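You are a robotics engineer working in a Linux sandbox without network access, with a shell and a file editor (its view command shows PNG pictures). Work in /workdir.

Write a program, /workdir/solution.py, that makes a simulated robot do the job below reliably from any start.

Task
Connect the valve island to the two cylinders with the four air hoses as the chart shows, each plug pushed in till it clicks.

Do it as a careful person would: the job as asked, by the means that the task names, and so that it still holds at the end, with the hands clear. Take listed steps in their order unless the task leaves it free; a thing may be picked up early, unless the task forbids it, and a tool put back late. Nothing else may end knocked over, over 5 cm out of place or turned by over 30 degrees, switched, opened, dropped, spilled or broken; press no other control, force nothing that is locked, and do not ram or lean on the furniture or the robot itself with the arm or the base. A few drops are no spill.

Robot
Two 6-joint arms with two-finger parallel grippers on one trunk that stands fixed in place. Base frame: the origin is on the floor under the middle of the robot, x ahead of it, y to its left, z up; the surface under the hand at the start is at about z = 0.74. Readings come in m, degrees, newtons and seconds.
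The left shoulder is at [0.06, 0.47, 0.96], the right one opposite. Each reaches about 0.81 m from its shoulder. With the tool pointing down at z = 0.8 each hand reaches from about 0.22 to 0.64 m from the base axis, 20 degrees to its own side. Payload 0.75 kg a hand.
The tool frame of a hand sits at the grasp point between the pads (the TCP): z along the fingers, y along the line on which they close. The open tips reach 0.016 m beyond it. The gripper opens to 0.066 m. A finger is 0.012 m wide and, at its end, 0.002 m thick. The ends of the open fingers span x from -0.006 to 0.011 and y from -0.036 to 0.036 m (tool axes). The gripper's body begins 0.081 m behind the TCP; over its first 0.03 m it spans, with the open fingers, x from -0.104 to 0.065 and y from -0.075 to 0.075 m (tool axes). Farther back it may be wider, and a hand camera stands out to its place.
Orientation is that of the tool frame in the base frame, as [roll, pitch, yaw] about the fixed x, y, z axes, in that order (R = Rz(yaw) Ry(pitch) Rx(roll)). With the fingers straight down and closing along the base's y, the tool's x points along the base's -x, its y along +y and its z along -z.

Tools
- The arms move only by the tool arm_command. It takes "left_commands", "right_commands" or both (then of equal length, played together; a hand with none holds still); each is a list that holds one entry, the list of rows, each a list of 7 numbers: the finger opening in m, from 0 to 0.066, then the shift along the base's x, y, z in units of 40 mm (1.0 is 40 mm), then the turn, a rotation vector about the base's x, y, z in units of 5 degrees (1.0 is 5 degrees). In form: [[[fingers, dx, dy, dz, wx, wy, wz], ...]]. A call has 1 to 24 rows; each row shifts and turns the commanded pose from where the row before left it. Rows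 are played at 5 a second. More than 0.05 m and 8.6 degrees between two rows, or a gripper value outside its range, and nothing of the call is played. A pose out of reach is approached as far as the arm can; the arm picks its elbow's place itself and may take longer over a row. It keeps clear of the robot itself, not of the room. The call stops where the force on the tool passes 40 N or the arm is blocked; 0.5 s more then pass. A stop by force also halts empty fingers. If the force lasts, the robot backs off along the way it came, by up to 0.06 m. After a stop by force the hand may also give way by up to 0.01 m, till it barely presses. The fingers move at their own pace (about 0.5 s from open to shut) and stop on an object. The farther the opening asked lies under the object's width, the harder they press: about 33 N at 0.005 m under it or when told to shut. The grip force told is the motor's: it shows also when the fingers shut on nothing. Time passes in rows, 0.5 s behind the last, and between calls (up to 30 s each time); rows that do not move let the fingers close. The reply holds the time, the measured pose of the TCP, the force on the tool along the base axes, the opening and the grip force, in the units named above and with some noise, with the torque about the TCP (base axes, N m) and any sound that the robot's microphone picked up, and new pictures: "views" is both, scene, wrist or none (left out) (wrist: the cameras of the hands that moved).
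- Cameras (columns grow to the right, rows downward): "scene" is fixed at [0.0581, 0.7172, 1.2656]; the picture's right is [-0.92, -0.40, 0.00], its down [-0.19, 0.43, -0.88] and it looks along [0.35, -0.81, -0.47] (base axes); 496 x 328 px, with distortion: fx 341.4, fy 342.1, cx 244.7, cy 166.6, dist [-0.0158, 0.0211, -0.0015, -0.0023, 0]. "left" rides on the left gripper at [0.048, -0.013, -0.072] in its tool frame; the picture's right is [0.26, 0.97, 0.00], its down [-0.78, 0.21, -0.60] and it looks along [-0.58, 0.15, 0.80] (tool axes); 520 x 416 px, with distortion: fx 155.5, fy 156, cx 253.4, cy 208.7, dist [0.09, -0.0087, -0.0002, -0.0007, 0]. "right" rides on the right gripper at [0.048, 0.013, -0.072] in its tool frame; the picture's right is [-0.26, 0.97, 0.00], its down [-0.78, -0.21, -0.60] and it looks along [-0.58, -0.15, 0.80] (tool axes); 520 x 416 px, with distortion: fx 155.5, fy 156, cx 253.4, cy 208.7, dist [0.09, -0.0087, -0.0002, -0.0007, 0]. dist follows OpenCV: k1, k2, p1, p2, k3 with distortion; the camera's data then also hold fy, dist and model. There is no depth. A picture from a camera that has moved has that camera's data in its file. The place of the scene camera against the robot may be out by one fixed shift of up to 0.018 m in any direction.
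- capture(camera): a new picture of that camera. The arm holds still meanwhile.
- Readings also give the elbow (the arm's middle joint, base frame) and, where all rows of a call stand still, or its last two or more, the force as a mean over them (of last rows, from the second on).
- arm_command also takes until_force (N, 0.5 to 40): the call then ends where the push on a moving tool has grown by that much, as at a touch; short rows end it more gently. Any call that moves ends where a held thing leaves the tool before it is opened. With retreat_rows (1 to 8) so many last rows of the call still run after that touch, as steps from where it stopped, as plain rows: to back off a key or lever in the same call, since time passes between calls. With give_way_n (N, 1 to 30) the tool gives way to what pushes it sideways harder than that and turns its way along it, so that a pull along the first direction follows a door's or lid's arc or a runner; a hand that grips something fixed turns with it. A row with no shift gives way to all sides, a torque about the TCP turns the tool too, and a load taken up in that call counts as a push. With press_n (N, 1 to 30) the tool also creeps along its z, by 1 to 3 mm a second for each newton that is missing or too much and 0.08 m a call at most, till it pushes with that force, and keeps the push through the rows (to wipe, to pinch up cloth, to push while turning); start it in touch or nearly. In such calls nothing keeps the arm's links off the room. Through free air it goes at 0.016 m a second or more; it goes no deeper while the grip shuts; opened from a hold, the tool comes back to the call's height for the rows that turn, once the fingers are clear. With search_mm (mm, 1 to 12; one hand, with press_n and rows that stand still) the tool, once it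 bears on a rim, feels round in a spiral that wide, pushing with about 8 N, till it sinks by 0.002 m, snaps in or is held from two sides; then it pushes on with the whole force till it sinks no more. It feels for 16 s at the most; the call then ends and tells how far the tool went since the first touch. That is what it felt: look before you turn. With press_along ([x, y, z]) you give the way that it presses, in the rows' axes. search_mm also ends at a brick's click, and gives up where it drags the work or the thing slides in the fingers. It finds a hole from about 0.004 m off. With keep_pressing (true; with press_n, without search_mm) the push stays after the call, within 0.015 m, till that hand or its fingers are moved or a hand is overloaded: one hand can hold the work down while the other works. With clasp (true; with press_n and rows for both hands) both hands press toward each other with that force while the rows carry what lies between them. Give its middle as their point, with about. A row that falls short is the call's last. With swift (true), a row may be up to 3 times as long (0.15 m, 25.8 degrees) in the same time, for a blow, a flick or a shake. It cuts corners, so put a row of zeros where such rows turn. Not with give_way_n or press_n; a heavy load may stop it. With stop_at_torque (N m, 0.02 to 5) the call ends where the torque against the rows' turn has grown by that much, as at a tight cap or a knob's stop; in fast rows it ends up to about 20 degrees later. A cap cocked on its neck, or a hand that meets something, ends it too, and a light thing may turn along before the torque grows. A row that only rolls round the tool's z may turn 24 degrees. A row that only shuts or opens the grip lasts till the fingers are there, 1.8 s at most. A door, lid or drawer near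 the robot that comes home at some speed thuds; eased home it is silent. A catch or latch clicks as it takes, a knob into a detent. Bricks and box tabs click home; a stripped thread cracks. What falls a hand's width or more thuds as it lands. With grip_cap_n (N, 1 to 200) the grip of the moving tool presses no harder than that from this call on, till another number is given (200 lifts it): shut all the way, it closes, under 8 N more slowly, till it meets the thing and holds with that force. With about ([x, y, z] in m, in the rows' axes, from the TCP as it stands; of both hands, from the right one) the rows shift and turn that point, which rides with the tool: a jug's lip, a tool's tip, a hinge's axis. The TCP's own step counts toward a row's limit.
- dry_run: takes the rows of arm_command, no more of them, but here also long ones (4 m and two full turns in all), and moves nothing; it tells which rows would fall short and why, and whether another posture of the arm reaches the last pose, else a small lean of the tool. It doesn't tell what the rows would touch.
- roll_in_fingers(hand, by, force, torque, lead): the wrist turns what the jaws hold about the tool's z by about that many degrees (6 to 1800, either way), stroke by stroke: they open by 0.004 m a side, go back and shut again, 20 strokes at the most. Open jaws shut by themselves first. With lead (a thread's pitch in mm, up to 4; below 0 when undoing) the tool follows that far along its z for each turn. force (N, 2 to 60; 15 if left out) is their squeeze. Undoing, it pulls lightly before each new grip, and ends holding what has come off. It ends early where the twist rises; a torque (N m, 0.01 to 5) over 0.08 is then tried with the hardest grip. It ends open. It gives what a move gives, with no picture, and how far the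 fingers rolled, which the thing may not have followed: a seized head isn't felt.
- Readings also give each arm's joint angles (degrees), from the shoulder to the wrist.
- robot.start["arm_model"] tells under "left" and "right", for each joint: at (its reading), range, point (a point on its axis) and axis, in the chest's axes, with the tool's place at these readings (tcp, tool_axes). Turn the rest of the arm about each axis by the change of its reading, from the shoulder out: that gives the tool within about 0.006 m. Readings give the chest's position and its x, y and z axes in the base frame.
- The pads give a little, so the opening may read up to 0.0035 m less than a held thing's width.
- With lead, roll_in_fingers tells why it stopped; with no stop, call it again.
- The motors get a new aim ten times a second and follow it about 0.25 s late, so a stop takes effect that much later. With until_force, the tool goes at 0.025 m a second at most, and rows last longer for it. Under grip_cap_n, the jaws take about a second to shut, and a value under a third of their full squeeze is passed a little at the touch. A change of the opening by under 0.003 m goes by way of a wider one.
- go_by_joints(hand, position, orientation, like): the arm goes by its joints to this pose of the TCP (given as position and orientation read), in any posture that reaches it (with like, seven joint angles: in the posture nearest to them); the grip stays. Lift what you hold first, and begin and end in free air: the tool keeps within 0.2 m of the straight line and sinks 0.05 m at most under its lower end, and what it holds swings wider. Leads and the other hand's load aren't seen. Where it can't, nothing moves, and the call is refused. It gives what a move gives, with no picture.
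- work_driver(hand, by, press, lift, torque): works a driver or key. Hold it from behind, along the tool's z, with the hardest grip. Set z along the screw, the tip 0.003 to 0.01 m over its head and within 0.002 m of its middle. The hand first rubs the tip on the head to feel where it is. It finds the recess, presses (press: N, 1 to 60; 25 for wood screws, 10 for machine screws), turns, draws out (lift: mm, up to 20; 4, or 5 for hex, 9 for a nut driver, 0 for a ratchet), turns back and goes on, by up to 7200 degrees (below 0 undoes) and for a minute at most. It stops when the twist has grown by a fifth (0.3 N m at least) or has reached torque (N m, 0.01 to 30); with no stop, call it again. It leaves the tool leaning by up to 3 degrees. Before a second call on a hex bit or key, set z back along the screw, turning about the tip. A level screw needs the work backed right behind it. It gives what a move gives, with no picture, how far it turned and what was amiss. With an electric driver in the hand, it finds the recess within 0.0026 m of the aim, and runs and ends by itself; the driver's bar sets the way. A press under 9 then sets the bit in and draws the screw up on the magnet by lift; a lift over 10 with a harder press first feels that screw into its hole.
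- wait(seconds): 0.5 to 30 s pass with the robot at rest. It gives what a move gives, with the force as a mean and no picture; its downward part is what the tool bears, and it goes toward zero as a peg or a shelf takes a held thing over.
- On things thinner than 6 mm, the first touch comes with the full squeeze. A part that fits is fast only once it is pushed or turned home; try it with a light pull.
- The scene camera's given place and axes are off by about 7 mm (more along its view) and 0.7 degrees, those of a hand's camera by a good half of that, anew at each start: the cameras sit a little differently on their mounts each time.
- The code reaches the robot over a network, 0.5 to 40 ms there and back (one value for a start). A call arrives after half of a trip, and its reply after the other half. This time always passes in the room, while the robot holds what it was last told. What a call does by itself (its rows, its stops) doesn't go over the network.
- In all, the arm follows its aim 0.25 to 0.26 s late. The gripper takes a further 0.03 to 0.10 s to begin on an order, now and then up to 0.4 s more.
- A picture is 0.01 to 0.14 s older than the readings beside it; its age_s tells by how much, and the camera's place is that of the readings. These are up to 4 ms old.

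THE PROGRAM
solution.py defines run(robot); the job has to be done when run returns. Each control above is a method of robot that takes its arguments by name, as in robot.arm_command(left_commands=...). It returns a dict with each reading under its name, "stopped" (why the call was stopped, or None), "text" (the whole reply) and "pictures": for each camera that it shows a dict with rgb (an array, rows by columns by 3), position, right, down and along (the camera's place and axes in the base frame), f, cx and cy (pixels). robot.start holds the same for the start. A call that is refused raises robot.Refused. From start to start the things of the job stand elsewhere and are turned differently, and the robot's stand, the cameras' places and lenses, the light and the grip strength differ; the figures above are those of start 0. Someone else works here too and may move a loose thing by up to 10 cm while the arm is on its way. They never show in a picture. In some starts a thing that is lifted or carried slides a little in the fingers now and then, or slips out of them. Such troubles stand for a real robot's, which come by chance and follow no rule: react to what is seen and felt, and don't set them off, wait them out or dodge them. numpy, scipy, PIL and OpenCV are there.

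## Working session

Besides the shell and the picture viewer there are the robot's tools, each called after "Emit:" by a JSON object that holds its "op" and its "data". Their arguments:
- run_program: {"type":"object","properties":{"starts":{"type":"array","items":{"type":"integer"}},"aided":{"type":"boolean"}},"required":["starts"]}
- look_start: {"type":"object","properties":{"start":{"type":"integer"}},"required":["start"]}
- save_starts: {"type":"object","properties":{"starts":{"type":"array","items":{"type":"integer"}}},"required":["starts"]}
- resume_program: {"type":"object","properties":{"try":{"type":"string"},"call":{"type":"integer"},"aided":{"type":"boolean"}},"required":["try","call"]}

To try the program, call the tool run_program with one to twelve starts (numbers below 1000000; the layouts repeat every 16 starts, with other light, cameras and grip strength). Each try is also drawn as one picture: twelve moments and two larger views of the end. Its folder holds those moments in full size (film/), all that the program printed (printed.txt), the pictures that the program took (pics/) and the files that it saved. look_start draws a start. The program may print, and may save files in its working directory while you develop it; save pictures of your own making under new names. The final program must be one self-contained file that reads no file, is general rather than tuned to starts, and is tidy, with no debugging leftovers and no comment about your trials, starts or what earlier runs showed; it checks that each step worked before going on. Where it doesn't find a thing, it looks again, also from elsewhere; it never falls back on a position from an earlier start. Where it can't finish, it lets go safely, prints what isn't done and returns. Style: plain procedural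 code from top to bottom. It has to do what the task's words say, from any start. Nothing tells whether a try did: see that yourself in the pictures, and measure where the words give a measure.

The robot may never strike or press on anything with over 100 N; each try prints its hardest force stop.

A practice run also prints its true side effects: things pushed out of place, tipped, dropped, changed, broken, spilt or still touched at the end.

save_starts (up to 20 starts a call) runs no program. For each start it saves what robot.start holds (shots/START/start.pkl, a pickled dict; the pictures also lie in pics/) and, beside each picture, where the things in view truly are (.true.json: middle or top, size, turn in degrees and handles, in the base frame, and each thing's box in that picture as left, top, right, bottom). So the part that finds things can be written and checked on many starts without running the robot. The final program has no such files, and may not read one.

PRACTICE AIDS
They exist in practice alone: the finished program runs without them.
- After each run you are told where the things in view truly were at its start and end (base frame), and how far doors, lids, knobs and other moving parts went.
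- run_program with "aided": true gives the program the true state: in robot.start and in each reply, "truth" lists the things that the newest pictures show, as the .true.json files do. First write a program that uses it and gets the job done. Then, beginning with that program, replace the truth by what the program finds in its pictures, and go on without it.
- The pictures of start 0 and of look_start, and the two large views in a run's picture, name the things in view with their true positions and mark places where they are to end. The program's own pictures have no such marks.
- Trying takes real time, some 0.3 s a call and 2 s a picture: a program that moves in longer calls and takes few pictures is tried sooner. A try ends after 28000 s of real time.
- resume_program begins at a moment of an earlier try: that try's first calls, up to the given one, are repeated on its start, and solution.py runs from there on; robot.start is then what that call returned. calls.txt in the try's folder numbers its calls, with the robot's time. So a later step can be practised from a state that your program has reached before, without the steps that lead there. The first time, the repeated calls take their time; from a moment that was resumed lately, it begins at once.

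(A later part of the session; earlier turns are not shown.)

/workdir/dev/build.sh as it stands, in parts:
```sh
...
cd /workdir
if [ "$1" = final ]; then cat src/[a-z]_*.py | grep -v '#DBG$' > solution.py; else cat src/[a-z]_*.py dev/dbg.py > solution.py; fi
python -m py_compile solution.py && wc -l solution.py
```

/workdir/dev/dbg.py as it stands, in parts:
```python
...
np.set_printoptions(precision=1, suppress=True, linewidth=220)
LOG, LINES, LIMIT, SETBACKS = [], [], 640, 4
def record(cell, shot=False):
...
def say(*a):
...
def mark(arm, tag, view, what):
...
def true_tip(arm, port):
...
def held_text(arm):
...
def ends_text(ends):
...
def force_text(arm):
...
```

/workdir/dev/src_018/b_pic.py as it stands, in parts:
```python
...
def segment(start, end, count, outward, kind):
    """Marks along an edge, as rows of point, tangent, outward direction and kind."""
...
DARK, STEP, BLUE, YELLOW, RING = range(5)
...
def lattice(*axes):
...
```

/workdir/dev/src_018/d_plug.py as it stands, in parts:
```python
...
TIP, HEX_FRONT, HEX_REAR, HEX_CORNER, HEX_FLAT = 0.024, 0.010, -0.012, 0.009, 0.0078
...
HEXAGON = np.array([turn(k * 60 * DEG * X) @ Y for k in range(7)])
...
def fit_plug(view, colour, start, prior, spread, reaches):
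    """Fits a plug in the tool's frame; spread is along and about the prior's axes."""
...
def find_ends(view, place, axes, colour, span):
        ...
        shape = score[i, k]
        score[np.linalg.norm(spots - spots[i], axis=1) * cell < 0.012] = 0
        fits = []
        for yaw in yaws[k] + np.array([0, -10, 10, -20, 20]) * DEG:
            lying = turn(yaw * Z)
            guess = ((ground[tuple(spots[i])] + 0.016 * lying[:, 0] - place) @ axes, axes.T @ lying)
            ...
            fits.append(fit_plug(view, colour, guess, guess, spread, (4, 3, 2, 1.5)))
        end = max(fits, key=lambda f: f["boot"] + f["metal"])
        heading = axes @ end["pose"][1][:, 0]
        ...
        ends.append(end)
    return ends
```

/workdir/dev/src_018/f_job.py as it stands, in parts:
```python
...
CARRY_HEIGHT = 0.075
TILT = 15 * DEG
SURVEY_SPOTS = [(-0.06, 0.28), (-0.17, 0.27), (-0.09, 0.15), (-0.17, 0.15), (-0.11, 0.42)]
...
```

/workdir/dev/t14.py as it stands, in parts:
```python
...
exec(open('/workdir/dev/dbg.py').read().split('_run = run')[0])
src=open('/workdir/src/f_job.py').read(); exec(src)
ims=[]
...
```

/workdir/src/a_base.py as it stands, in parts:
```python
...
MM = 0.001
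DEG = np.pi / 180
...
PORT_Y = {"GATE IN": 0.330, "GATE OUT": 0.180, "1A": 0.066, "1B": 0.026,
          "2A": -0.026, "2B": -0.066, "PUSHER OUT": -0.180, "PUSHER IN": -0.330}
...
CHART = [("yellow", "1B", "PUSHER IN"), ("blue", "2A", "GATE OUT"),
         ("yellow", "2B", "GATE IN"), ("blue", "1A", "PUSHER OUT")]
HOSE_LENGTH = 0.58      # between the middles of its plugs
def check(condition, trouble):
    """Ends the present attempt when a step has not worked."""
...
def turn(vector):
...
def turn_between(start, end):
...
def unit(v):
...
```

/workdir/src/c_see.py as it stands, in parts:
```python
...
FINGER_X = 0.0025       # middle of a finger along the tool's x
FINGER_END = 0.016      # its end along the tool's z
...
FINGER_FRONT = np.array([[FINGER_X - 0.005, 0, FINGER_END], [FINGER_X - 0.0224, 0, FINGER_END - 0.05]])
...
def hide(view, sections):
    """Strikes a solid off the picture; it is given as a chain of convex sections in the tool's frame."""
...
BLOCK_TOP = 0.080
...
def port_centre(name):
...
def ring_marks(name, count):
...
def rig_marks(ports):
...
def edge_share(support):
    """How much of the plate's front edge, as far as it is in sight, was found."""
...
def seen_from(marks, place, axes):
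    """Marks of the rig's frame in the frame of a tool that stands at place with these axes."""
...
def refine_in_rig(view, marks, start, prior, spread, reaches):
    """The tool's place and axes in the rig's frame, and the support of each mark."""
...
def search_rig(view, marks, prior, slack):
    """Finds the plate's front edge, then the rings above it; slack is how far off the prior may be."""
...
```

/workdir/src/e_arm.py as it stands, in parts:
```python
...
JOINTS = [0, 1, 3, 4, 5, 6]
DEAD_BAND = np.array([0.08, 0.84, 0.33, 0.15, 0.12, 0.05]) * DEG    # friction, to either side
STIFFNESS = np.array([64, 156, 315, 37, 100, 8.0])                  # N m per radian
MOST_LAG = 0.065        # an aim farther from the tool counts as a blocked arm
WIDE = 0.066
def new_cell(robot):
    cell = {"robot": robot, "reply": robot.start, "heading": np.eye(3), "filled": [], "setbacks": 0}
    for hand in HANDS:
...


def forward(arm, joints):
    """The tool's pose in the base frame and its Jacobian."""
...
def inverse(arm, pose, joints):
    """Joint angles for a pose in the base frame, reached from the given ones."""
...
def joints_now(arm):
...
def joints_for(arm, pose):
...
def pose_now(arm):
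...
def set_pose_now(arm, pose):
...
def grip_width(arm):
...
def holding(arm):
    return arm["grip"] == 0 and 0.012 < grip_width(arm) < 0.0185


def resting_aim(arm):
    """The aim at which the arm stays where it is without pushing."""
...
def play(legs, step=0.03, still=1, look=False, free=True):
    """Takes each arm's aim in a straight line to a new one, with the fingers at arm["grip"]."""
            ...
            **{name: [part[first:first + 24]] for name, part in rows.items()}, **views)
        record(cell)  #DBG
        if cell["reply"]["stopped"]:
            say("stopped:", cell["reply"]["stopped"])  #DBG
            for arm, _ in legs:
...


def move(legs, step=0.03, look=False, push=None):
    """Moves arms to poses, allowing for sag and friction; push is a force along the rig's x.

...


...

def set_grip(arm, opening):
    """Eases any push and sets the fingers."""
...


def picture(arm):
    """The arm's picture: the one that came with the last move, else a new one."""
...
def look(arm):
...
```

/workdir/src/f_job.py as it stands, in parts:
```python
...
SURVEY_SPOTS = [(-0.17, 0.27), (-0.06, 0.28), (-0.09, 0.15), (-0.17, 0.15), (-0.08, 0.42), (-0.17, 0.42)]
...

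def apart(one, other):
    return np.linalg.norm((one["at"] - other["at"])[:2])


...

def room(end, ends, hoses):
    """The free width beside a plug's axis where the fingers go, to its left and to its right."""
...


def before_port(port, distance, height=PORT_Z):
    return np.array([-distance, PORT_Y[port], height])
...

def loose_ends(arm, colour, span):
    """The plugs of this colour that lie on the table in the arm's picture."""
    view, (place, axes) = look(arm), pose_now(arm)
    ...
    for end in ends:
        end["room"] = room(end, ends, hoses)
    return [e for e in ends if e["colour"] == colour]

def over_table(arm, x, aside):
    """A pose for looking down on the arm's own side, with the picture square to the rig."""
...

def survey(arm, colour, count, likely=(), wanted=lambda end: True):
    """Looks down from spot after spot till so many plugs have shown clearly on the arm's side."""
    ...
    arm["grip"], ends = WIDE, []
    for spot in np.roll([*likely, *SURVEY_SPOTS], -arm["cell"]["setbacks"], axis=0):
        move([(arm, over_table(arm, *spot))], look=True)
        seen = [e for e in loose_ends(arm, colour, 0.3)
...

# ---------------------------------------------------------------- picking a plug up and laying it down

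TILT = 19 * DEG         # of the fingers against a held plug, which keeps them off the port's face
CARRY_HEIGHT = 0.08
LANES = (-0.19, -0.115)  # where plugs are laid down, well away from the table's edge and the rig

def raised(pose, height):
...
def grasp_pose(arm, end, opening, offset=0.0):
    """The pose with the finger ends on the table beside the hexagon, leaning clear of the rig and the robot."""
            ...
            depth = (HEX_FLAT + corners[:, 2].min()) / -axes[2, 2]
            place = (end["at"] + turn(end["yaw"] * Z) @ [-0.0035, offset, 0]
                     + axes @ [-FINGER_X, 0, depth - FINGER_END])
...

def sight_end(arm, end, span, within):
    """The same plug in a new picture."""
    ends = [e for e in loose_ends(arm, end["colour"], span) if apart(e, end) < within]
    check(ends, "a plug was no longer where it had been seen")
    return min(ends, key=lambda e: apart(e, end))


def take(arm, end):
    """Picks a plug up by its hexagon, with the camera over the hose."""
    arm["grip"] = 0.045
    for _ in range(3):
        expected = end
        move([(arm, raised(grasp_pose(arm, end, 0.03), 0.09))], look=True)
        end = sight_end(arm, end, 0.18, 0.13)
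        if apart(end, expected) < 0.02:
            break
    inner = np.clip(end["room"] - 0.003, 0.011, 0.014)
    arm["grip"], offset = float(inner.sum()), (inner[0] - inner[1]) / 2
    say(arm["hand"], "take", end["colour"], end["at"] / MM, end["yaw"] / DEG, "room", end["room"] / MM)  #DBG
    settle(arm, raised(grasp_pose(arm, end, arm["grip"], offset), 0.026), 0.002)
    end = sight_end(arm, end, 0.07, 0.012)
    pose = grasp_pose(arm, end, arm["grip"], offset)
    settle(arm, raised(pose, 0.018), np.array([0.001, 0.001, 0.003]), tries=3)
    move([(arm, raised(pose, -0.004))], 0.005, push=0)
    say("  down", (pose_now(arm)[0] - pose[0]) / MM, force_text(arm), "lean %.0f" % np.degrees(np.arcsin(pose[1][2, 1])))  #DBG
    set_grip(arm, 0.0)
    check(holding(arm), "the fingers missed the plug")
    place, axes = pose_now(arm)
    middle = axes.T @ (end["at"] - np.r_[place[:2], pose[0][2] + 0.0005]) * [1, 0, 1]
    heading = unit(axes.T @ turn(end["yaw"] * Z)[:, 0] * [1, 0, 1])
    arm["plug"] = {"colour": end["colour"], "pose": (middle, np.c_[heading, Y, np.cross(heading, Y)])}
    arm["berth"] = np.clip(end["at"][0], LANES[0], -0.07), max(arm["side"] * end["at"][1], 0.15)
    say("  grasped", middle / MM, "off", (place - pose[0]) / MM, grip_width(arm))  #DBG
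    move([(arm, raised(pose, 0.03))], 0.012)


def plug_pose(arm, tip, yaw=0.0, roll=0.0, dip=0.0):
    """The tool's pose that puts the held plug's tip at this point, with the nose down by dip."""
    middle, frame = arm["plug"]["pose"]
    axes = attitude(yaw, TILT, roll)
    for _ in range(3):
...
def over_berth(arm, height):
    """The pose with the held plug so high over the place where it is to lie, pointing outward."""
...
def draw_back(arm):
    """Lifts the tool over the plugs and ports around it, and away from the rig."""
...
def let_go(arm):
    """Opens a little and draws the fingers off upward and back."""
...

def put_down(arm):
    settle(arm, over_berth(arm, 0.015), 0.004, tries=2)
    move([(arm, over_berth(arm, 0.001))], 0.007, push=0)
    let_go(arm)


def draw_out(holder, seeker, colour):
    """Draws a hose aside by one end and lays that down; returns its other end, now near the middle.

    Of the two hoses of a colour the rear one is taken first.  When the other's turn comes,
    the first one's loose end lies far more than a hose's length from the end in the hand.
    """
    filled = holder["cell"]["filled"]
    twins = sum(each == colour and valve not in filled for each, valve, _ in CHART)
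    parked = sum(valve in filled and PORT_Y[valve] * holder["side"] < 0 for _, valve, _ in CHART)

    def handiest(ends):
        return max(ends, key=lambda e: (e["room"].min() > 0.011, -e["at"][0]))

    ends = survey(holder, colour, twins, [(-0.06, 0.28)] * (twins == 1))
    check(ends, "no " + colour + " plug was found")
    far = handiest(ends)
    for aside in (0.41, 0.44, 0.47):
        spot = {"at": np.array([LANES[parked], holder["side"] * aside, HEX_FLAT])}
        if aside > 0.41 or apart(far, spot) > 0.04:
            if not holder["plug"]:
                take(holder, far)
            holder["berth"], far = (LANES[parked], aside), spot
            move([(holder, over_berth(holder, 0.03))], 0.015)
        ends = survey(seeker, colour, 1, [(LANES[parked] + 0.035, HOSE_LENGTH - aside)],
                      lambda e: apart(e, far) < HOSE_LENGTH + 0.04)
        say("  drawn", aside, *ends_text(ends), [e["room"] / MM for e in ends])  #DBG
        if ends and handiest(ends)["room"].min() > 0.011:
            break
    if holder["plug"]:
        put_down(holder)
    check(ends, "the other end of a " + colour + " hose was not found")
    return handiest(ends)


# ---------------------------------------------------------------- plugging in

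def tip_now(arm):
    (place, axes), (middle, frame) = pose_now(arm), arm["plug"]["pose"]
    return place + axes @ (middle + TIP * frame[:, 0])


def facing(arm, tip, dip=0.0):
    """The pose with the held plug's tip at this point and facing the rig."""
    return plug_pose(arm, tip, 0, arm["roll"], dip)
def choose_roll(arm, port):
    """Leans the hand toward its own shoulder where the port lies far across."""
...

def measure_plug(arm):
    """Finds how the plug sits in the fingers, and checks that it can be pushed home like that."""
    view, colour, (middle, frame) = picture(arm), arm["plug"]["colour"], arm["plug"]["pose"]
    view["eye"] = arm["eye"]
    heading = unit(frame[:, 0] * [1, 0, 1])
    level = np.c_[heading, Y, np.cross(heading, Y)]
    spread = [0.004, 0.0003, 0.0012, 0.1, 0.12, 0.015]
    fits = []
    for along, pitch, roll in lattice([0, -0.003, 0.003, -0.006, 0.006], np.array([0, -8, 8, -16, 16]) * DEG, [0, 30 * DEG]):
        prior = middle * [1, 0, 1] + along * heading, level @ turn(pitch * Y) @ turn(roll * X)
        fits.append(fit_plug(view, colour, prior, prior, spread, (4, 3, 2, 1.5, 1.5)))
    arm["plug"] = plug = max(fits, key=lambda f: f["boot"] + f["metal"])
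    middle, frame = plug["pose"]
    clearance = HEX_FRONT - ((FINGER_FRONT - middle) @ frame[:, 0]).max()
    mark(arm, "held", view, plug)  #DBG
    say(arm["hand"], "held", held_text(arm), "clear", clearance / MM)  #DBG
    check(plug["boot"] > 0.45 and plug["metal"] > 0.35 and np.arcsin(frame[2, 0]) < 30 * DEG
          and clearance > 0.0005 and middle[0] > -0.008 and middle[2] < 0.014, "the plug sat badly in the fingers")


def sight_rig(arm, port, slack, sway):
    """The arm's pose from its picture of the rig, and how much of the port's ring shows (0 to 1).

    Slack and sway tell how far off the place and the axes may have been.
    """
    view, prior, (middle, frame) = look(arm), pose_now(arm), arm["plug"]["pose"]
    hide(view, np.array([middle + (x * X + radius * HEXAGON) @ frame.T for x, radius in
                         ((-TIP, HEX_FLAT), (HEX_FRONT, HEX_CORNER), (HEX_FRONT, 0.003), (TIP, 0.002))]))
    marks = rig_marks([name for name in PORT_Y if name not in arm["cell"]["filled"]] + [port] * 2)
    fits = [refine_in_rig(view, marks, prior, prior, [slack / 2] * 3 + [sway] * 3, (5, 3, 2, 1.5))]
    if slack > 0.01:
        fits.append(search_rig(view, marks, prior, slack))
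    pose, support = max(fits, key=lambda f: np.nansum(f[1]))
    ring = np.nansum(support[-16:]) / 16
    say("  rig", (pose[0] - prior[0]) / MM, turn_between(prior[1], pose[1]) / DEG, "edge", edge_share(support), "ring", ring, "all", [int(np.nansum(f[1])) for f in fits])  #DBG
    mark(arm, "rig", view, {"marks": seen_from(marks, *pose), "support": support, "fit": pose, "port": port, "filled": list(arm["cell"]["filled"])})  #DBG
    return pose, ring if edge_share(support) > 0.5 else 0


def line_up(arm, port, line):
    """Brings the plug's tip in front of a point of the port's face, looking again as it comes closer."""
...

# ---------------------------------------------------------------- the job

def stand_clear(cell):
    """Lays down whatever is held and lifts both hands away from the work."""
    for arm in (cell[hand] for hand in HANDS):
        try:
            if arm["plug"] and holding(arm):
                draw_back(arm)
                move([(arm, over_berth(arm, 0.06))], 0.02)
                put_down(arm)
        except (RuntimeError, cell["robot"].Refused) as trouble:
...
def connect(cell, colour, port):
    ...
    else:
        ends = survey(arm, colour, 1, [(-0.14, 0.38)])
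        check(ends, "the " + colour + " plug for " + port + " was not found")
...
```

View /workdir/v/b.png

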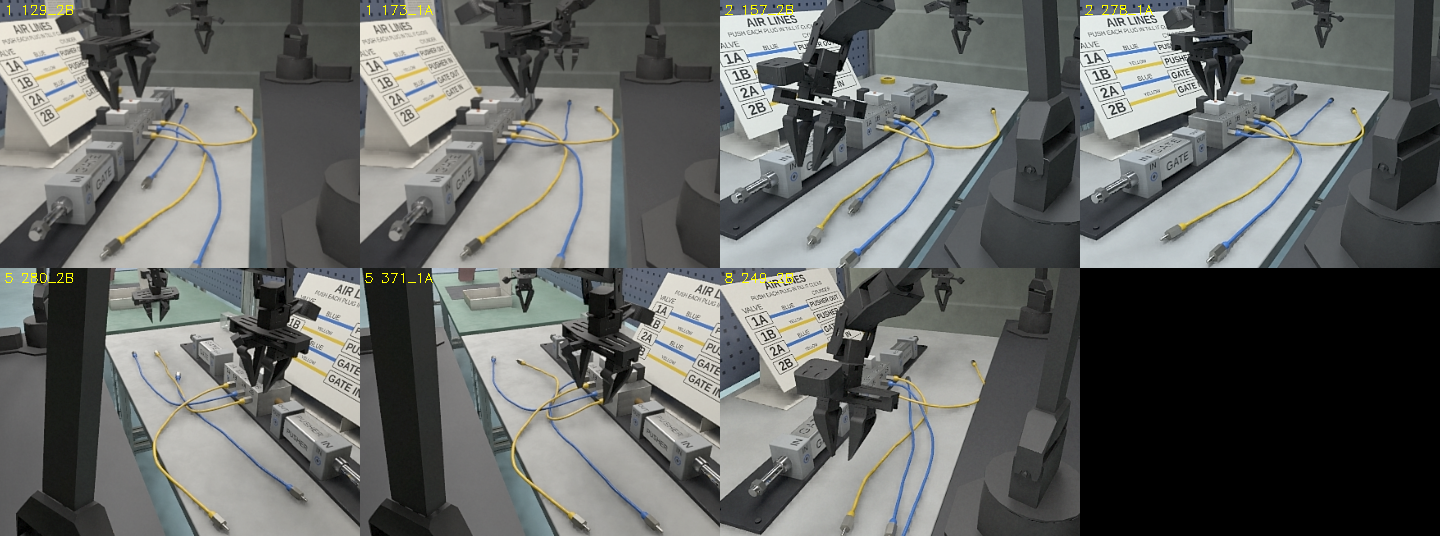

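```bash
cd /workdir; cp -r src dev/src_020; python - <<'EOF'
import re
def sub(path, old, new):
    s=open(path).read(); assert s.count(old)==1, (path, old[:60], s.count(old)); open(path,'w').write(s.replace(old,new))
def between(path, a, b, new):
    s=open(path).read(); i=s.index(a); j=s.index(b,i) if b else len(s); open(path,'w').write(s[:i]+new+s[j:])
E='src/e_arm.py'
sub(E,'[0.08, 0.84, 0.33, 0.15, 0.12, 0.05]) * DEG    #','[0.06, 0.7, 0.28, 0.06, 0.06, 0.05]) * DEG     #')
sub(E,'"filled": [], "setbacks": 0}','"filled": [], "setbacks": 0,\n            "snapped": False}')
sub(E,'arm["grip"] == 0 and 0.012 < grip_width(arm) < 0.0185','arm["grip"] == 0 and 0.010 < grip_width(arm) < 0.0185')
sub(E,'''        record(cell)  #DBG
        if cell["reply"]["stopped"]:''','''        record(cell)  #DBG
        cell["snapped"] |= "snap" in cell["reply"]["text"]
        if cell["reply"]["stopped"]:''')
between(E,'def move(legs','def set_grip','''def learn_sag(arm, before):
    """Takes the joints' sag from how far they lag behind their aim after a free move from before."""
    now = joints_now(arm)
    went, lag = now - before, inverse(arm, arm["aim"], now) - now
    rate = np.interp(np.abs(went), [0.11 * DEG, 0.12 * DEG, 1.5 * DEG], [0, 0.5, 1])
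    sag = arm["sag"] + rate * (lag - np.sign(went) * DEAD_BAND - arm["sag"])
    arm["sag"] = np.clip(np.clip(sag, lag - 1.2 * DEAD_BAND, lag + 1.2 * DEAD_BAND), -6 * DEG, 6 * DEG)


def check_hold(arm):
    check(arm["grip"] > 0 or holding(arm), "the plug slipped out of the fingers")


def move(legs, step=0.03, look=False, push=None):
    """Moves arms to poses, allowing for sag and friction.

    Push is a force along the rig's x; without one the way has to be free.
    """
    aims, starts = [], [joints_now(arm) for arm, _ in legs]
    for (arm, pose), now in zip(legs, starts):
        goal = joints_for(arm, pose)
        aim = goal + arm["sag"] + np.sign(goal - now) * DEAD_BAND
        if push:
            jacobian = forward(arm, goal)[1][:3]
            bend = arm["cell"]["heading"][0] @ jacobian / STIFFNESS
            aim += bend * min(push, MOST_LAG / np.linalg.norm(jacobian @ bend))
        aims.append((arm, forward(arm, aim)[0]))
    done = play(aims, step, look=look, free=push is None)
    for (arm, _), before in zip(legs, starts):
        check_hold(arm)
        if push is None:
            check(done, "the arm was stopped on its way")
            learn_sag(arm, before)


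def creep(arm, shift, way, look=False):
    """A short shift with no turn in it, since turns jolt the tool; across the way it is damped."""
    shift = arm["cell"]["heading"].T @ (0.7 * shift + 0.3 * (shift @ way) * way)
    done = play([(arm, (arm["aim"][0] + shift, arm["aim"][1]))], 0.004, look=look)
    check_hold(arm)
    return done


''')
D='src/d_plug.py'
between(D,'        fits = []\n        for yaw in yaws[k]','        end = max(fits','''        boot, close = ground[tuple(spots[i])], place[2] < 0.06
        sight = boot - place - axes @ view["eye"]
        fits = []
        for turned, lift in lattice(np.array([0, -10, 10, -20, 20]) * DEG, [0, -0.005, 0.005, 0.01] if close else [0]):
            lying = turn((yaws[k] + turned) * Z)
            guess = (boot + lift * sight / sight[2] + 0.016 * lying[:, 0] - place) @ axes, axes.T @ lying
            spread = [0.005, 0.005, 0.006 if close else 0.001, 0.02, 0.02, 0.2]
            fits.append(fit_plug(view, colour, guess, guess, spread, (4, 3, 2, 1.5)))
''')
F='src/f_job.py'
between(F,'def room(end','def before_port','''def surroundings(end, ends, hoses):
    """Points of the plugs and hoses around a plug, without its own."""
    body = lattice(np.arange(-0.012, 0.011, 0.004), [-HEX_CORNER, 0, HEX_CORNER], [0])
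    points = np.vstack([hoses] + [e["at"] + body @ turn(e["yaw"] * Z).T for e in ends if e is not end])
    return points[np.abs((points - end["at"]) @ turn(end["yaw"] * Z)[:, 1]) > 0.0085]


def room(end):
    """The free width beside a plug's axis where the fingers go, to its left and to its right."""
    along, across, _ = ((end["around"] - end["at"]) @ turn(end["yaw"] * Z)).T
    across = across[np.abs(along) < 0.007]
    return np.array([min([0.03, *(k * across)[k * across > 0]]) for k in (1, -1)])


def roomy(end):
    return room(end).min() > 0.014


def clear_berth(arm, end):
    """A free spot near a plug to lay it down on, as its x and its distance to the arm's side."""
    aside = max(arm["side"] * end["at"][1], 0.15)
    taken = end["around"][np.abs(arm["side"] * end["around"][:, 1] - aside) < 0.025, 0]
    return max(np.arange(-0.15, -0.055, 0.01),
               key=lambda x: min([0.03, *np.abs(taken - x)]) - 0.05 * abs(x - end["at"][0])), aside


''')
sub(F,'''def loose_ends(arm, colour, span):
    """The plugs of this colour that lie on the table in the arm's picture."""''','''def loose_ends(arm, span):
    """The plugs that lie on the table in the arm's picture."""''')
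sub(F,'''        end["room"] = room(end, ends, hoses)
    return [e for e in ends if e["colour"] == colour]''','''        end["around"] = surroundings(end, ends, hoses)
    return ends''')
between(F,'def survey(arm','# ---------------------------------------------------------------- picking','''def survey(arm, wanted, count=1, likely=()):
    """Looks down from spot after spot till so many wanted plugs have shown clearly on the arm's side.

    Returns those and all the plugs that it saw on that side.
    """
    arm["shift"], arm["lean"] = arm["table fit"]
    arm["grip"], ends = WIDE, []
    for spot in np.roll([*likely, *SURVEY_SPOTS], -arm["cell"]["setbacks"], axis=0):
        move([(arm, over_table(arm, *spot))], look=True)
        seen = [e for e in loose_ends(arm, 0.3) if arm["side"] * (e["at"][1] + 0.12 * np.sin(e["yaw"])) > 0]
        seen, ends = sorted(ends + seen, key=lambda e: -e["quality"]), []
        for end in seen:
            if all(apart(end, better) > 0.014 for better in ends):
                ends.append(end)
        clear = [e for e in ends if wanted(e) and e["quality"] > 2.1]
        if len(clear) >= count:
            return clear, ends
    return [e for e in ends if wanted(e)][:count], ends


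''')
sub(F,'TILT = 19 * DEG','TILT = 15 * DEG')
sub(F,'LANES = (-0.19, -0.115)  #','LANES = (-0.18, -0.11)  #')
sub(F,'[-0.0035, offset, 0]','[-0.0025, offset, 0]')
between(F,'def sight_end','def plug_pose','''def sight_end(arm, end, span, within):
    """The same plug in a new picture."""
    ends = [e for e in loose_ends(arm, span) if e["colour"] == end["colour"] and apart(e, end) < within]
    check(ends, "a plug was no longer where it had been seen")
    return min(ends, key=lambda e: apart(e, end))


def lower(arm, pose):
    """Creeps down toward the pose till the fingers are felt to stand on the table."""
    move([(arm, raised(pose, 0.017))], 0.02)
    slowed = False
    for _ in range(12):
        left = pose[0] - pose_now(arm)[0]
        step = np.clip(-0.3 * left[2], 0.003, 0.005)
        done = creep(arm, np.r_[left[:2], -step], Z)
        short = (pose[0] - pose_now(arm)[0] - left)[2] < 0.45 * step
        load = arm["cell"]["reply"][arm["hand"] + "_contact_force"][2]
        say("    lower", (pose_now(arm)[0] - pose[0]) / MM, force_text(arm))  #DBG
        if not done or short and left[2] > -0.011 and (slowed or load > 12) or left[2] > 0.008:
            return
        slowed = short


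def take(arm, end):
    """Picks a plug up by its hexagon, with the camera over the hose."""
    arm["grip"] = 0.045
    for _ in range(3):
        expected = end
        move([(arm, raised(grasp_pose(arm, end, 0.03), 0.09))], look=True)
        end = sight_end(arm, end, 0.18, 0.13)
        if apart(end, expected) < 0.02:
            break
    inner = np.clip(room(end) - 0.003, 0.011, 0.014)
    arm["grip"], offset, arm["berth"] = float(inner.sum()), (inner[0] - inner[1]) / 2, clear_berth(arm, end)
    say(arm["hand"], "take", end["colour"], end["at"] / MM, end["yaw"] / DEG, "room", room(end) / MM, "berth", *arm["berth"])  #DBG
    move([(arm, raised(grasp_pose(arm, end, arm["grip"], offset), 0.03))], 0.02, look=True)
    end = sight_end(arm, end, 0.07, 0.015)
    pose = grasp_pose(arm, end, arm["grip"], offset)
    lower(arm, pose)
    say("  down", (pose_now(arm)[0] - pose[0]) / MM, force_text(arm), "seen z %.1f" % (end["at"][2] / MM), "lean %.0f" % np.degrees(np.arcsin(pose[1][2, 1])))  #DBG
    set_grip(arm, 0.0)
    check(holding(arm), "the fingers missed the plug")
    place, axes = pose_now(arm)
    middle = axes.T @ (end["at"] - np.r_[place[:2], pose[0][2] + 0.0005]) * [1, 0, 1]
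    heading = unit(axes.T @ turn(end["yaw"] * Z)[:, 0] * [1, 0, 1])
    arm["plug"] = {"colour": end["colour"], "pose": (middle, upright(heading))}
    say("  grasped", middle / MM, "off", (place - pose[0]) / MM, grip_width(arm))  #DBG
    move([(arm, raised(pose, 0.03))], 0.012)


def upright(heading):
    """The frame of a plug between the fingers that points this way."""
    return np.c_[heading, Y, np.cross(heading, Y)]


''')
between(F,'def put_down','# ---------------------------------------------------------------- plugging in','''def put_down(arm):
    move([(arm, over_berth(arm, 0.03))], 0.015)
    lower(arm, over_berth(arm, 0))
    let_go(arm)


def draw_out(holder, seeker, colour):
    """Draws a hose aside by one end and lays that down; returns its other end, now near the middle.

    Of the two hoses of a colour the rear one is taken first.  When the other's turn comes,
    the first one's loose end lies more than a hose's length from the end in the hand.
    """
    filled, side = holder["cell"]["filled"], holder["side"]
    twins = sum(each == colour and valve not in filled for each, valve, _ in CHART)
    lane = LANES[sum(valve in filled and PORT_Y[valve] * side < 0 for _, valve, _ in CHART)]
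    ends, others = survey(holder, lambda e: e["colour"] == colour, twins, [(-0.06, 0.28)] * (twins == 1))
    check(ends, "no " + colour + " plug was found")
    far = max(ends, key=lambda e: (apart(e, spot(lane, side * 0.41)) < 0.04, roomy(e), -e["at"][0]))
    for end in others:
        if lane == LANES[0] and end is not far and end["at"][0] < lane - 0.01 and end["quality"] > 2.1:
            take(holder, end)
            put_down(holder)
    # Only the last hose may keep more slack; it is drawn till its other end lies free.
    least = np.clip(side * far["at"][1], 0.32, 0.41) if len(filled) == len(CHART) - 1 else 0.41
    for aside in np.arange(least, 0.48, 0.03):
        if aside > least or apart(far, spot(lane, side * aside)) > 0.04:
            if not holder["plug"]:
                take(holder, far)
            holder["berth"], far = (lane, aside), spot(lane, side * aside)
            move([(holder, over_berth(holder, 0.03))], 0.015)
        ends, _ = survey(seeker, lambda e: e["colour"] == colour and apart(e, far) < HOSE_LENGTH + 0.04,
                         1, [(lane + 0.035, HOSE_LENGTH - aside)])
        ends.sort(key=lambda e: abs(apart(e, far) - HOSE_LENGTH))
        say("  drawn", aside, *ends_text(ends), [room(e) / MM for e in ends])  #DBG
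        if ends and roomy(ends[0]):
            break
    if holder["plug"]:
        put_down(holder)
    check(ends, "the other end of a " + colour + " hose was not found")
    return ends[0]


''')
sub(F,'''def apart(one, other):''','''def spot(x, y):
    return {"at": np.array([x, y, HEX_FLAT])}


def apart(one, other):''')
sub(F,'''    for spot in np.roll([*likely, *SURVEY_SPOTS], -arm["cell"]["setbacks"], axis=0):
        move([(arm, over_table(arm, *spot))], look=True)''','''    for x, aside in np.roll([*likely, *SURVEY_SPOTS], -arm["cell"]["setbacks"], axis=0):
        move([(arm, over_table(arm, x, aside))], look=True)''')
sub(F,'''# ---------------------------------------------------------------- plugging in

''','''# ---------------------------------------------------------------- plugging in

# Forces to push with, each with how far the plug may run on under it.
PUSHES = [(5, 0.002), (8, 0.002), (12, 0.002), (15, 0.003), (18, 0.004), (20, 0.005), (22, 0.006),
          (24, 0.008), (24, 0.010)]
CATCH_DEPTH = 0.0085    # where the nipple meets the catch in its port


''')
between(F,'def measure_plug','# ---------------------------------------------------------------- the job','''def measure_plug(arm):
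    """Finds how the plug sits in the fingers, and checks that it can be pushed home like that."""
    view, colour, (middle, frame) = picture(arm), arm["plug"]["colour"], arm["plug"]["pose"]
    view["eye"] = arm["eye"]
    middle, level = middle * [1, 0, 1], upright(unit(frame[:, 0] * [1, 0, 1]))
    sight = unit((middle - view["eye"]) * [1, 0, 1])
    fits = []
    for away, along, pitch, roll in lattice([0, -0.002, 0.003, 0.006], [0, -0.004, 0.004],
                                            np.array([0, -7, 7, -14, 14]) * DEG, [0, 30 * DEG]):
        guess = middle + away * sight + along * level[:, 0], level @ turn(pitch * Y) @ turn(roll * X)
        fit = fit_plug(view, colour, guess, guess, [0.004, 0.0003, 0.001, 0.1, 0.12, 0.015], (4, 3, 2, 1.5, 1.5))
        change = abs((fit["pose"][0] - middle) @ level[:, 2]) / MM + abs(fit["pose"][1][:, 0] @ level[:, 2]) / DEG
        fits.append((fit["boot"] + fit["metal"] + 0.1 * fit["tip"] - 0.01 * change, fit))
    arm["plug"] = plug = max(fits, key=lambda f: f[0])[1]
    middle, frame = plug["pose"]
    mark(arm, "held", view, plug)  #DBG
    say(arm["hand"], "held", held_text(arm), "reach", free_depth(arm) / MM)  #DBG
    check(plug["boot"] > 0.45 and plug["metal"] > 0.35 and np.arcsin(frame[2, 0]) < 30 * DEG
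          and free_depth(arm) > CATCH_DEPTH + 0.002 and middle[0] > -0.008 and middle[2] < 0.014,
          "the plug sat badly in the fingers")


def free_depth(arm):
    """How deep the held plug can go before the fingers meet the port's face."""
    middle, frame = arm["plug"]["pose"]
    return TIP - ((FINGER_FRONT - middle) @ frame[:, 0]).max()


def sight_rig(arm, port, first=False):
    """Corrects the arm's pose from its picture of the rig; tells whether the port showed in it."""
    view, prior, (middle, frame) = look(arm), pose_now(arm), arm["plug"]["pose"]
    hide(view, np.array([middle + (x * X + radius * HEXAGON) @ frame.T for x, radius in
                         ((-TIP, HEX_FLAT), (HEX_FRONT, HEX_CORNER), (HEX_FRONT, 0.003), (TIP, 0.002))]))
    centre, ring = port_centre(port), ring_marks(port, 16)
    top = segment((0, centre[1] - 0.016, BLOCK_TOP), (0, centre[1] + 0.016, BLOCK_TOP), 16, Z, DARK)
    marks = np.vstack([rig_marks([name for name in PORT_Y if name not in arm["cell"]["filled"]]), top, ring, ring])
    if first:
        fits = [refine_in_rig(view, marks, prior, prior, [0.01] * 3 + [0.04] * 3, (5, 3, 2, 1.5)),
                search_rig(view, marks, prior, 0.02)]
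    else:
        # A pitch about the port with a shift along the line of sight looks nearly the same.
        fits = []
        for pitch in (0, -3, 3):
            swing = turn(pitch * DEG * Y)
            place, axes = centre + swing @ (prior[0] - centre), swing @ prior[1]
            guess = place + 0.002 * pitch * unit(centre - place - axes @ view["eye"]), axes
            fits.append(refine_in_rig(view, marks, guess, guess, [0.004] * 3 + [0.015] * 3, (5, 3, 2, 1.5)))
    pose, support = max(fits, key=lambda f: np.nansum(f[1]) - 0.5 * abs(turn_between(prior[1], f[0][1])[1]) / DEG)
    shown = edge_share(support) > 0.5 and np.nansum(support[-len(ring):]) > 0.3 * len(ring)
    say("  rig", (pose[0] - prior[0]) / MM, turn_between(prior[1], pose[1]) / DEG, "edge", edge_share(support), "ring", np.nansum(support[-16:]) / 16, "all", [int(np.nansum(f[1])) for f in fits])  #DBG
    mark(arm, "rig", view, {"marks": seen_from(marks, *pose), "support": support, "fit": pose, "port": port, "filled": list(arm["cell"]["filled"])})  #DBG
    if first or shown:
        set_pose_now(arm, pose)
    return shown


def creep_to(arm, tip, look=False):
    creep(arm, tip - tip_now(arm), X, look)
    say("    creep", (tip_now(arm) - tip) / MM)  #DBG


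def line_up(arm, port, mouth):
    """Brings the plug's tip to the port's mouth, looking again as it comes closer."""
    for aside in (0, 0.01, -0.01):
        move([(arm, facing(arm, before_port(port, 0.035, 0.095) + aside * Y))], 0.02, look=True)
        sight_rig(arm, port, first=True)
        move([(arm, facing(arm, mouth - 0.024 * X + 0.002 * Z))], 0.02, look=True)
        if not sight_rig(arm, port):
            continue
        move([(arm, facing(arm, mouth - 0.016 * X))], 0.005)
        joints = joints_now(arm)
        creep_to(arm, mouth - 0.012 * X)
        creep_to(arm, mouth - 0.008 * X, look=True)
        if sight_rig(arm, port):
            say("  seen", (tip_now(arm) - before_port(port, 0)) / MM, true_tip(arm, port))  #DBG
            creep_to(arm, mouth - 0.005 * X)
            learn_sag(arm, joints)
            for depth in (-0.0025, 0, 0.0025):
                creep_to(arm, mouth + depth * X)
            return
    check(False, "the port " + port + " was not made out")


def push(arm, mouth, pushes, deepest=0.03):
    """Pushes harder and harder till the plug snaps in; returns how deep its tip seems to be."""
    cell = arm["cell"]
    for force, run_on in pushes:
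        depth = (tip_now(arm) - mouth)[0]
        if cell["snapped"] or cell["reply"]["stopped"] or depth > deepest:
            break
        move([(arm, facing(arm, mouth + (depth + run_on) * X))], 0.004, push=force)
        say("   push", force, (tip_now(arm) - mouth) / MM, force_text(arm), grip_width(arm), cell["snapped"])  #DBG
    return (tip_now(arm) - mouth)[0]


def grip_boot(arm, mouth, gap):
    """Grips a plug that sticks in its port anew by the boot, where the fingers bear on the hexagon's shoulder."""
    set_grip(arm, 0.026)
    heading = np.array([-np.cos(TILT), 0, np.sin(TILT)])
    bearing = np.array([FINGER_X - 0.007, 0, FINGER_END - 0.010])
    arm["plug"]["pose"] = bearing + (gap - HEX_REAR) * heading, upright(heading)
    move([(arm, facing(arm, mouth + (CATCH_DEPTH - 0.010) * X))], 0.005, push=0)
    move([(arm, facing(arm, mouth + (CATCH_DEPTH - 0.004) * X))], 0.005, push=0)
    creep_to(arm, mouth + CATCH_DEPTH * X, look=True)  #DBG
    creep_to(arm, mouth + CATCH_DEPTH * X)
    set_grip(arm, 0.0)
    say("  boot", (tip_now(arm) - mouth) / MM, grip_width(arm))  #DBG


def push_home(arm, mouth):
    """Pushes a plug that has begun to go in past the catch, by the boot if it slides in the fingers."""
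    in_bore = push(arm, mouth, PUSHES[2:3]) > 0.006
    push(arm, mouth, PUSHES[3:], min(0.013, free_depth(arm) - 0.001))
    for gap in (0.002, 0.005, 0.002):
        if in_bore and not arm["cell"]["snapped"]:
            grip_boot(arm, mouth, gap)
            push(arm, mouth, PUSHES[2:])


def plug_in(arm, port):
    """Puts the held plug into its port, trying a little to each side where it meets the rim."""
    cell, error = arm["cell"], np.zeros(3)
    draw_back(arm)
    choose_roll(arm, port)
    for dy, dz in ((0, -0.3), (0, 0.5), (0, -1.5), (1.3, -0.3), (-1.3, -0.3), (0, 1.7)):
        move([(arm, facing(arm, before_port(port, 0.075, 0.07), 20 * DEG))], 0.02, look=True)
        measure_plug(arm)
        mouth, cell["snapped"] = before_port(port, 0) + error + np.array([0, dy, dz]) * MM, False
        say(" try", port, dy, dz, "error", error / MM, "roll", arm["roll"] / DEG)  #DBG
        line_up(arm, port, mouth)
        touch = (tip_now(arm) - mouth)[0]
        depth = push(arm, mouth, PUSHES[:2])
        if depth > min(0.003, touch + 0.0015):
            push_home(arm, mouth)
        else:
            # The camera misjudges along its line of sight, and the place of the face tells by how much.
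            place, axes = pose_now(arm)
            sight = tip_now(arm) - place - axes @ arm["eye"]
            error = np.clip(mouth[0] + depth + 0.0008, -0.005, 0.005) * sight / sight[0]
        play([(arm, resting_aim(arm))], 0.006, free=False)
        if cell["snapped"]:
            cell["filled"].append(port)
            say("RESULT", port)  #DBG
            let_go(arm)
            return
        move([(arm, facing(arm, mouth - 0.015 * X))], 0.005, push=0)
    check(False, "the plug did not go into " + port)


''')
sub(F,'''        ends = survey(arm, colour, 1, [(-0.14, 0.38)])''','''        ends, _ = survey(arm, lambda e: e["colour"] == colour, 1, [(-0.14, 0.38)])''')
sub(F,'''                move([(arm, over_berth(arm, 0.06))], 0.02)
''','''                move([(arm, over_berth(arm, 0.06))], 0.02)
''')
sub(F,'''# ---------------------------------------------------------------- the job

''','''# ---------------------------------------------------------------- the job

SETBACKS = 24           # in all, before the program gives up


''')
sub('dev/dbg.py','[], [], 640, 4','[], [], 760, 7')
EOF
dev/build.sh; grep -E "push|held|try|RESULT|FAILED|stopped" runs/020_start13/trace.txt | cut -c1-120 | sed 's/  */ /g' | head -40; python -c "
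import pickle
L=pickle.load(open('/workdir/runs/020_start13/log.pkl','rb'))
print(L[45]['text'][:1500])"
```

```text
1250 solution.py
[31] left held [-0.7 0. 10.7] tilt 17.2 yaw 0.6 roll -0 boot 0.77 metal 0.78 tip 1.46 w 16.8 clear 4.91
[31] try 1B 0 0 roll -20
[44] push 5 [-0.2 -3. 1.5] F[-7 2 3] 0.0168 False
[45] push 8 [-0.1 -3. 1.2] F[-2 -7 -5] 0.0166 False
[48] left held [-0.6 0. 10.3] tilt 16.2 yaw 0.3 roll 0 boot 0.79 metal 0.80 tip 1.43 w 16.6 clear 3.79
[48] try 1B 0 0.8 roll -20
[59] push 5 [ 3.8 0. -1.2] F[-15 10 0] 0.0166 False
[60] push 8 [7.5 0.4 0.4] F[-17 10 -1] 0.0166 False
[61] push 12 [ 9.3 -0.2 0.4] F[-24 12 2] 0.0166 False
[62] push 15 [11.1 -0.4 0.1] F[-25 12 1] 0.0168 False
[63] push 18 [13.6 -0.2 -0. ] F[-25 12 1] 0.0168 False
[64] push 20 [16. -0.6 -0.2] F[-21 7 2] 0.0166 False
[65] push 22 [16.5 -0.6 -0.4] F[-31 18 4] 0.0168 False
[66] stopped: stopped in row 2 (left hand): the force on the tool passed its limit at 40 N (the readings are from after 
[66] push 24 [16.5 0.2 -1. ] F[0 0 2] 0.0166 False
[69] left held [5.5 0.2 9.2] tilt 15.3 yaw -0.4 roll 33 boot 0.84 metal 0.29 tip 0.00 w 14.7 clear -3.11
[69] FAILED the plug sat badly in the fingers
[100] left held [-0.4 0. 11.9] tilt 13.6 yaw 0.0 roll 2 boot 0.82 metal 0.70 tip 1.48 w 16.6 clear 1.83
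[100] try 1B 0 0 roll -20
[111] push 5 [ 2.9 -0.1 -0.1] F[-15 10 0] 0.0166 False
[112] push 8 [6.9 0.3 0.6] F[-14 6 -1] 0.0166 False
[113] push 12 [ 8.7 -0.2 1.2] F[-25 12 2] 0.0166 False
[114] push 15 [11.2 -0.4 0.2] F[-26 13 0] 0.0168 False
[115] push 18 [14. -0.6 0. ] F[-28 15 1] 0.0166 False
[116] push 20 [14.2 -0.6 -0.1] F[-31 17 3] 0.0166 False
[117] push 22 [14.3 -0.7 -0.3] F[-34 20 5] 0.0166 False
[118] stopped: stopped in row 2 (left hand): the force on the tool passed its limit at 40 N (the readings are from after
[118] push 24 [14. 0.1 -0.6] F[-4 5 2] 0.0166 False
[121] left held [ 4.7 0.1 11.3] tilt 13.4 yaw -0.4 roll 6 boot 0.98 metal 0.77 tip 1.63 w 16.6 clear -3.37
[121] FAILED the plug sat badly in the fingers
[150] left held [-0.2 -0. 10.6] tilt 19.6 yaw 0.8 roll -0 boot 0.76 metal 0.75 tip 0.85 w 16.8 clear 6.04
[150] try 1B 0 0 roll -20
[160] push 5 [ 2.6 -0.1 -1.4] F[-12 8 -1] 0.0166 False
[161] push 8 [ 4.8 -0.1 -1.3] F[-8 -1 0] 0.0166 False
[162] push 12 [9.2 0.2 0.8] F[-15 2 0] 0.0166 False
[163] push 15 [11.4 -0.3 0. ] F[-23 12 2] 0.0166 False
[164] push 18 [14.3 -0.6 0.1] F[-23 12 2] 0.017 False
[165] push 20 [18.3 -0.3 0.3] F[-24 10 0] 0.0168 False
[166] push 22 [18.6 -0.6 -0.1] F[-32 20 6] 0.0168 False
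[167] stopped: stopped in row 2 (left hand): the force on the tool passed its limit at 40 N (the readings are from after
time_s: 68.2
left_position: [0.4911, -0.0181, 0.7959]
left_orientation: [-159.5, 14.2, -171.3]
left_contact_force: [-2.3, -7.2, -4.6]
left_moment: [-0.18, 0.11, 0.01]
left_grip_width: 0.0166
left_gripper_force: 20.6
left_joint angles: [48.6, 56.9, 0.0, 52.0, -0.4, 46.4, 54.9]
left_elbow: [0.2481, 0.257, 1.074]
right_position: [0.3472, -0.4493, 0.8823]
right_orientation: [176.6, 21.2, 93.5]
right_contact_force: [1.5, 1.2, -0.5]
right_moment: [-0.01, -0.01, 0.02]
right_grip_width: 0.0258
right_gripper_force: 0.0
right_joint angles: [18.7, -0.7, 0.0, 130.6, -26.2, 55.4, 120.5]
right_elbow: [0.1131, -0.452, 1.2609]
left joints allow a turn about the tool's z of: [230.0, -120.0]
chest position: [-0.0, 0.0, 0.96]
chest axes: [[1.0, 0.0, 0.0002], [0.0, 1.0, 0.0], [-0.0002, 0.0, 1.0]]
```

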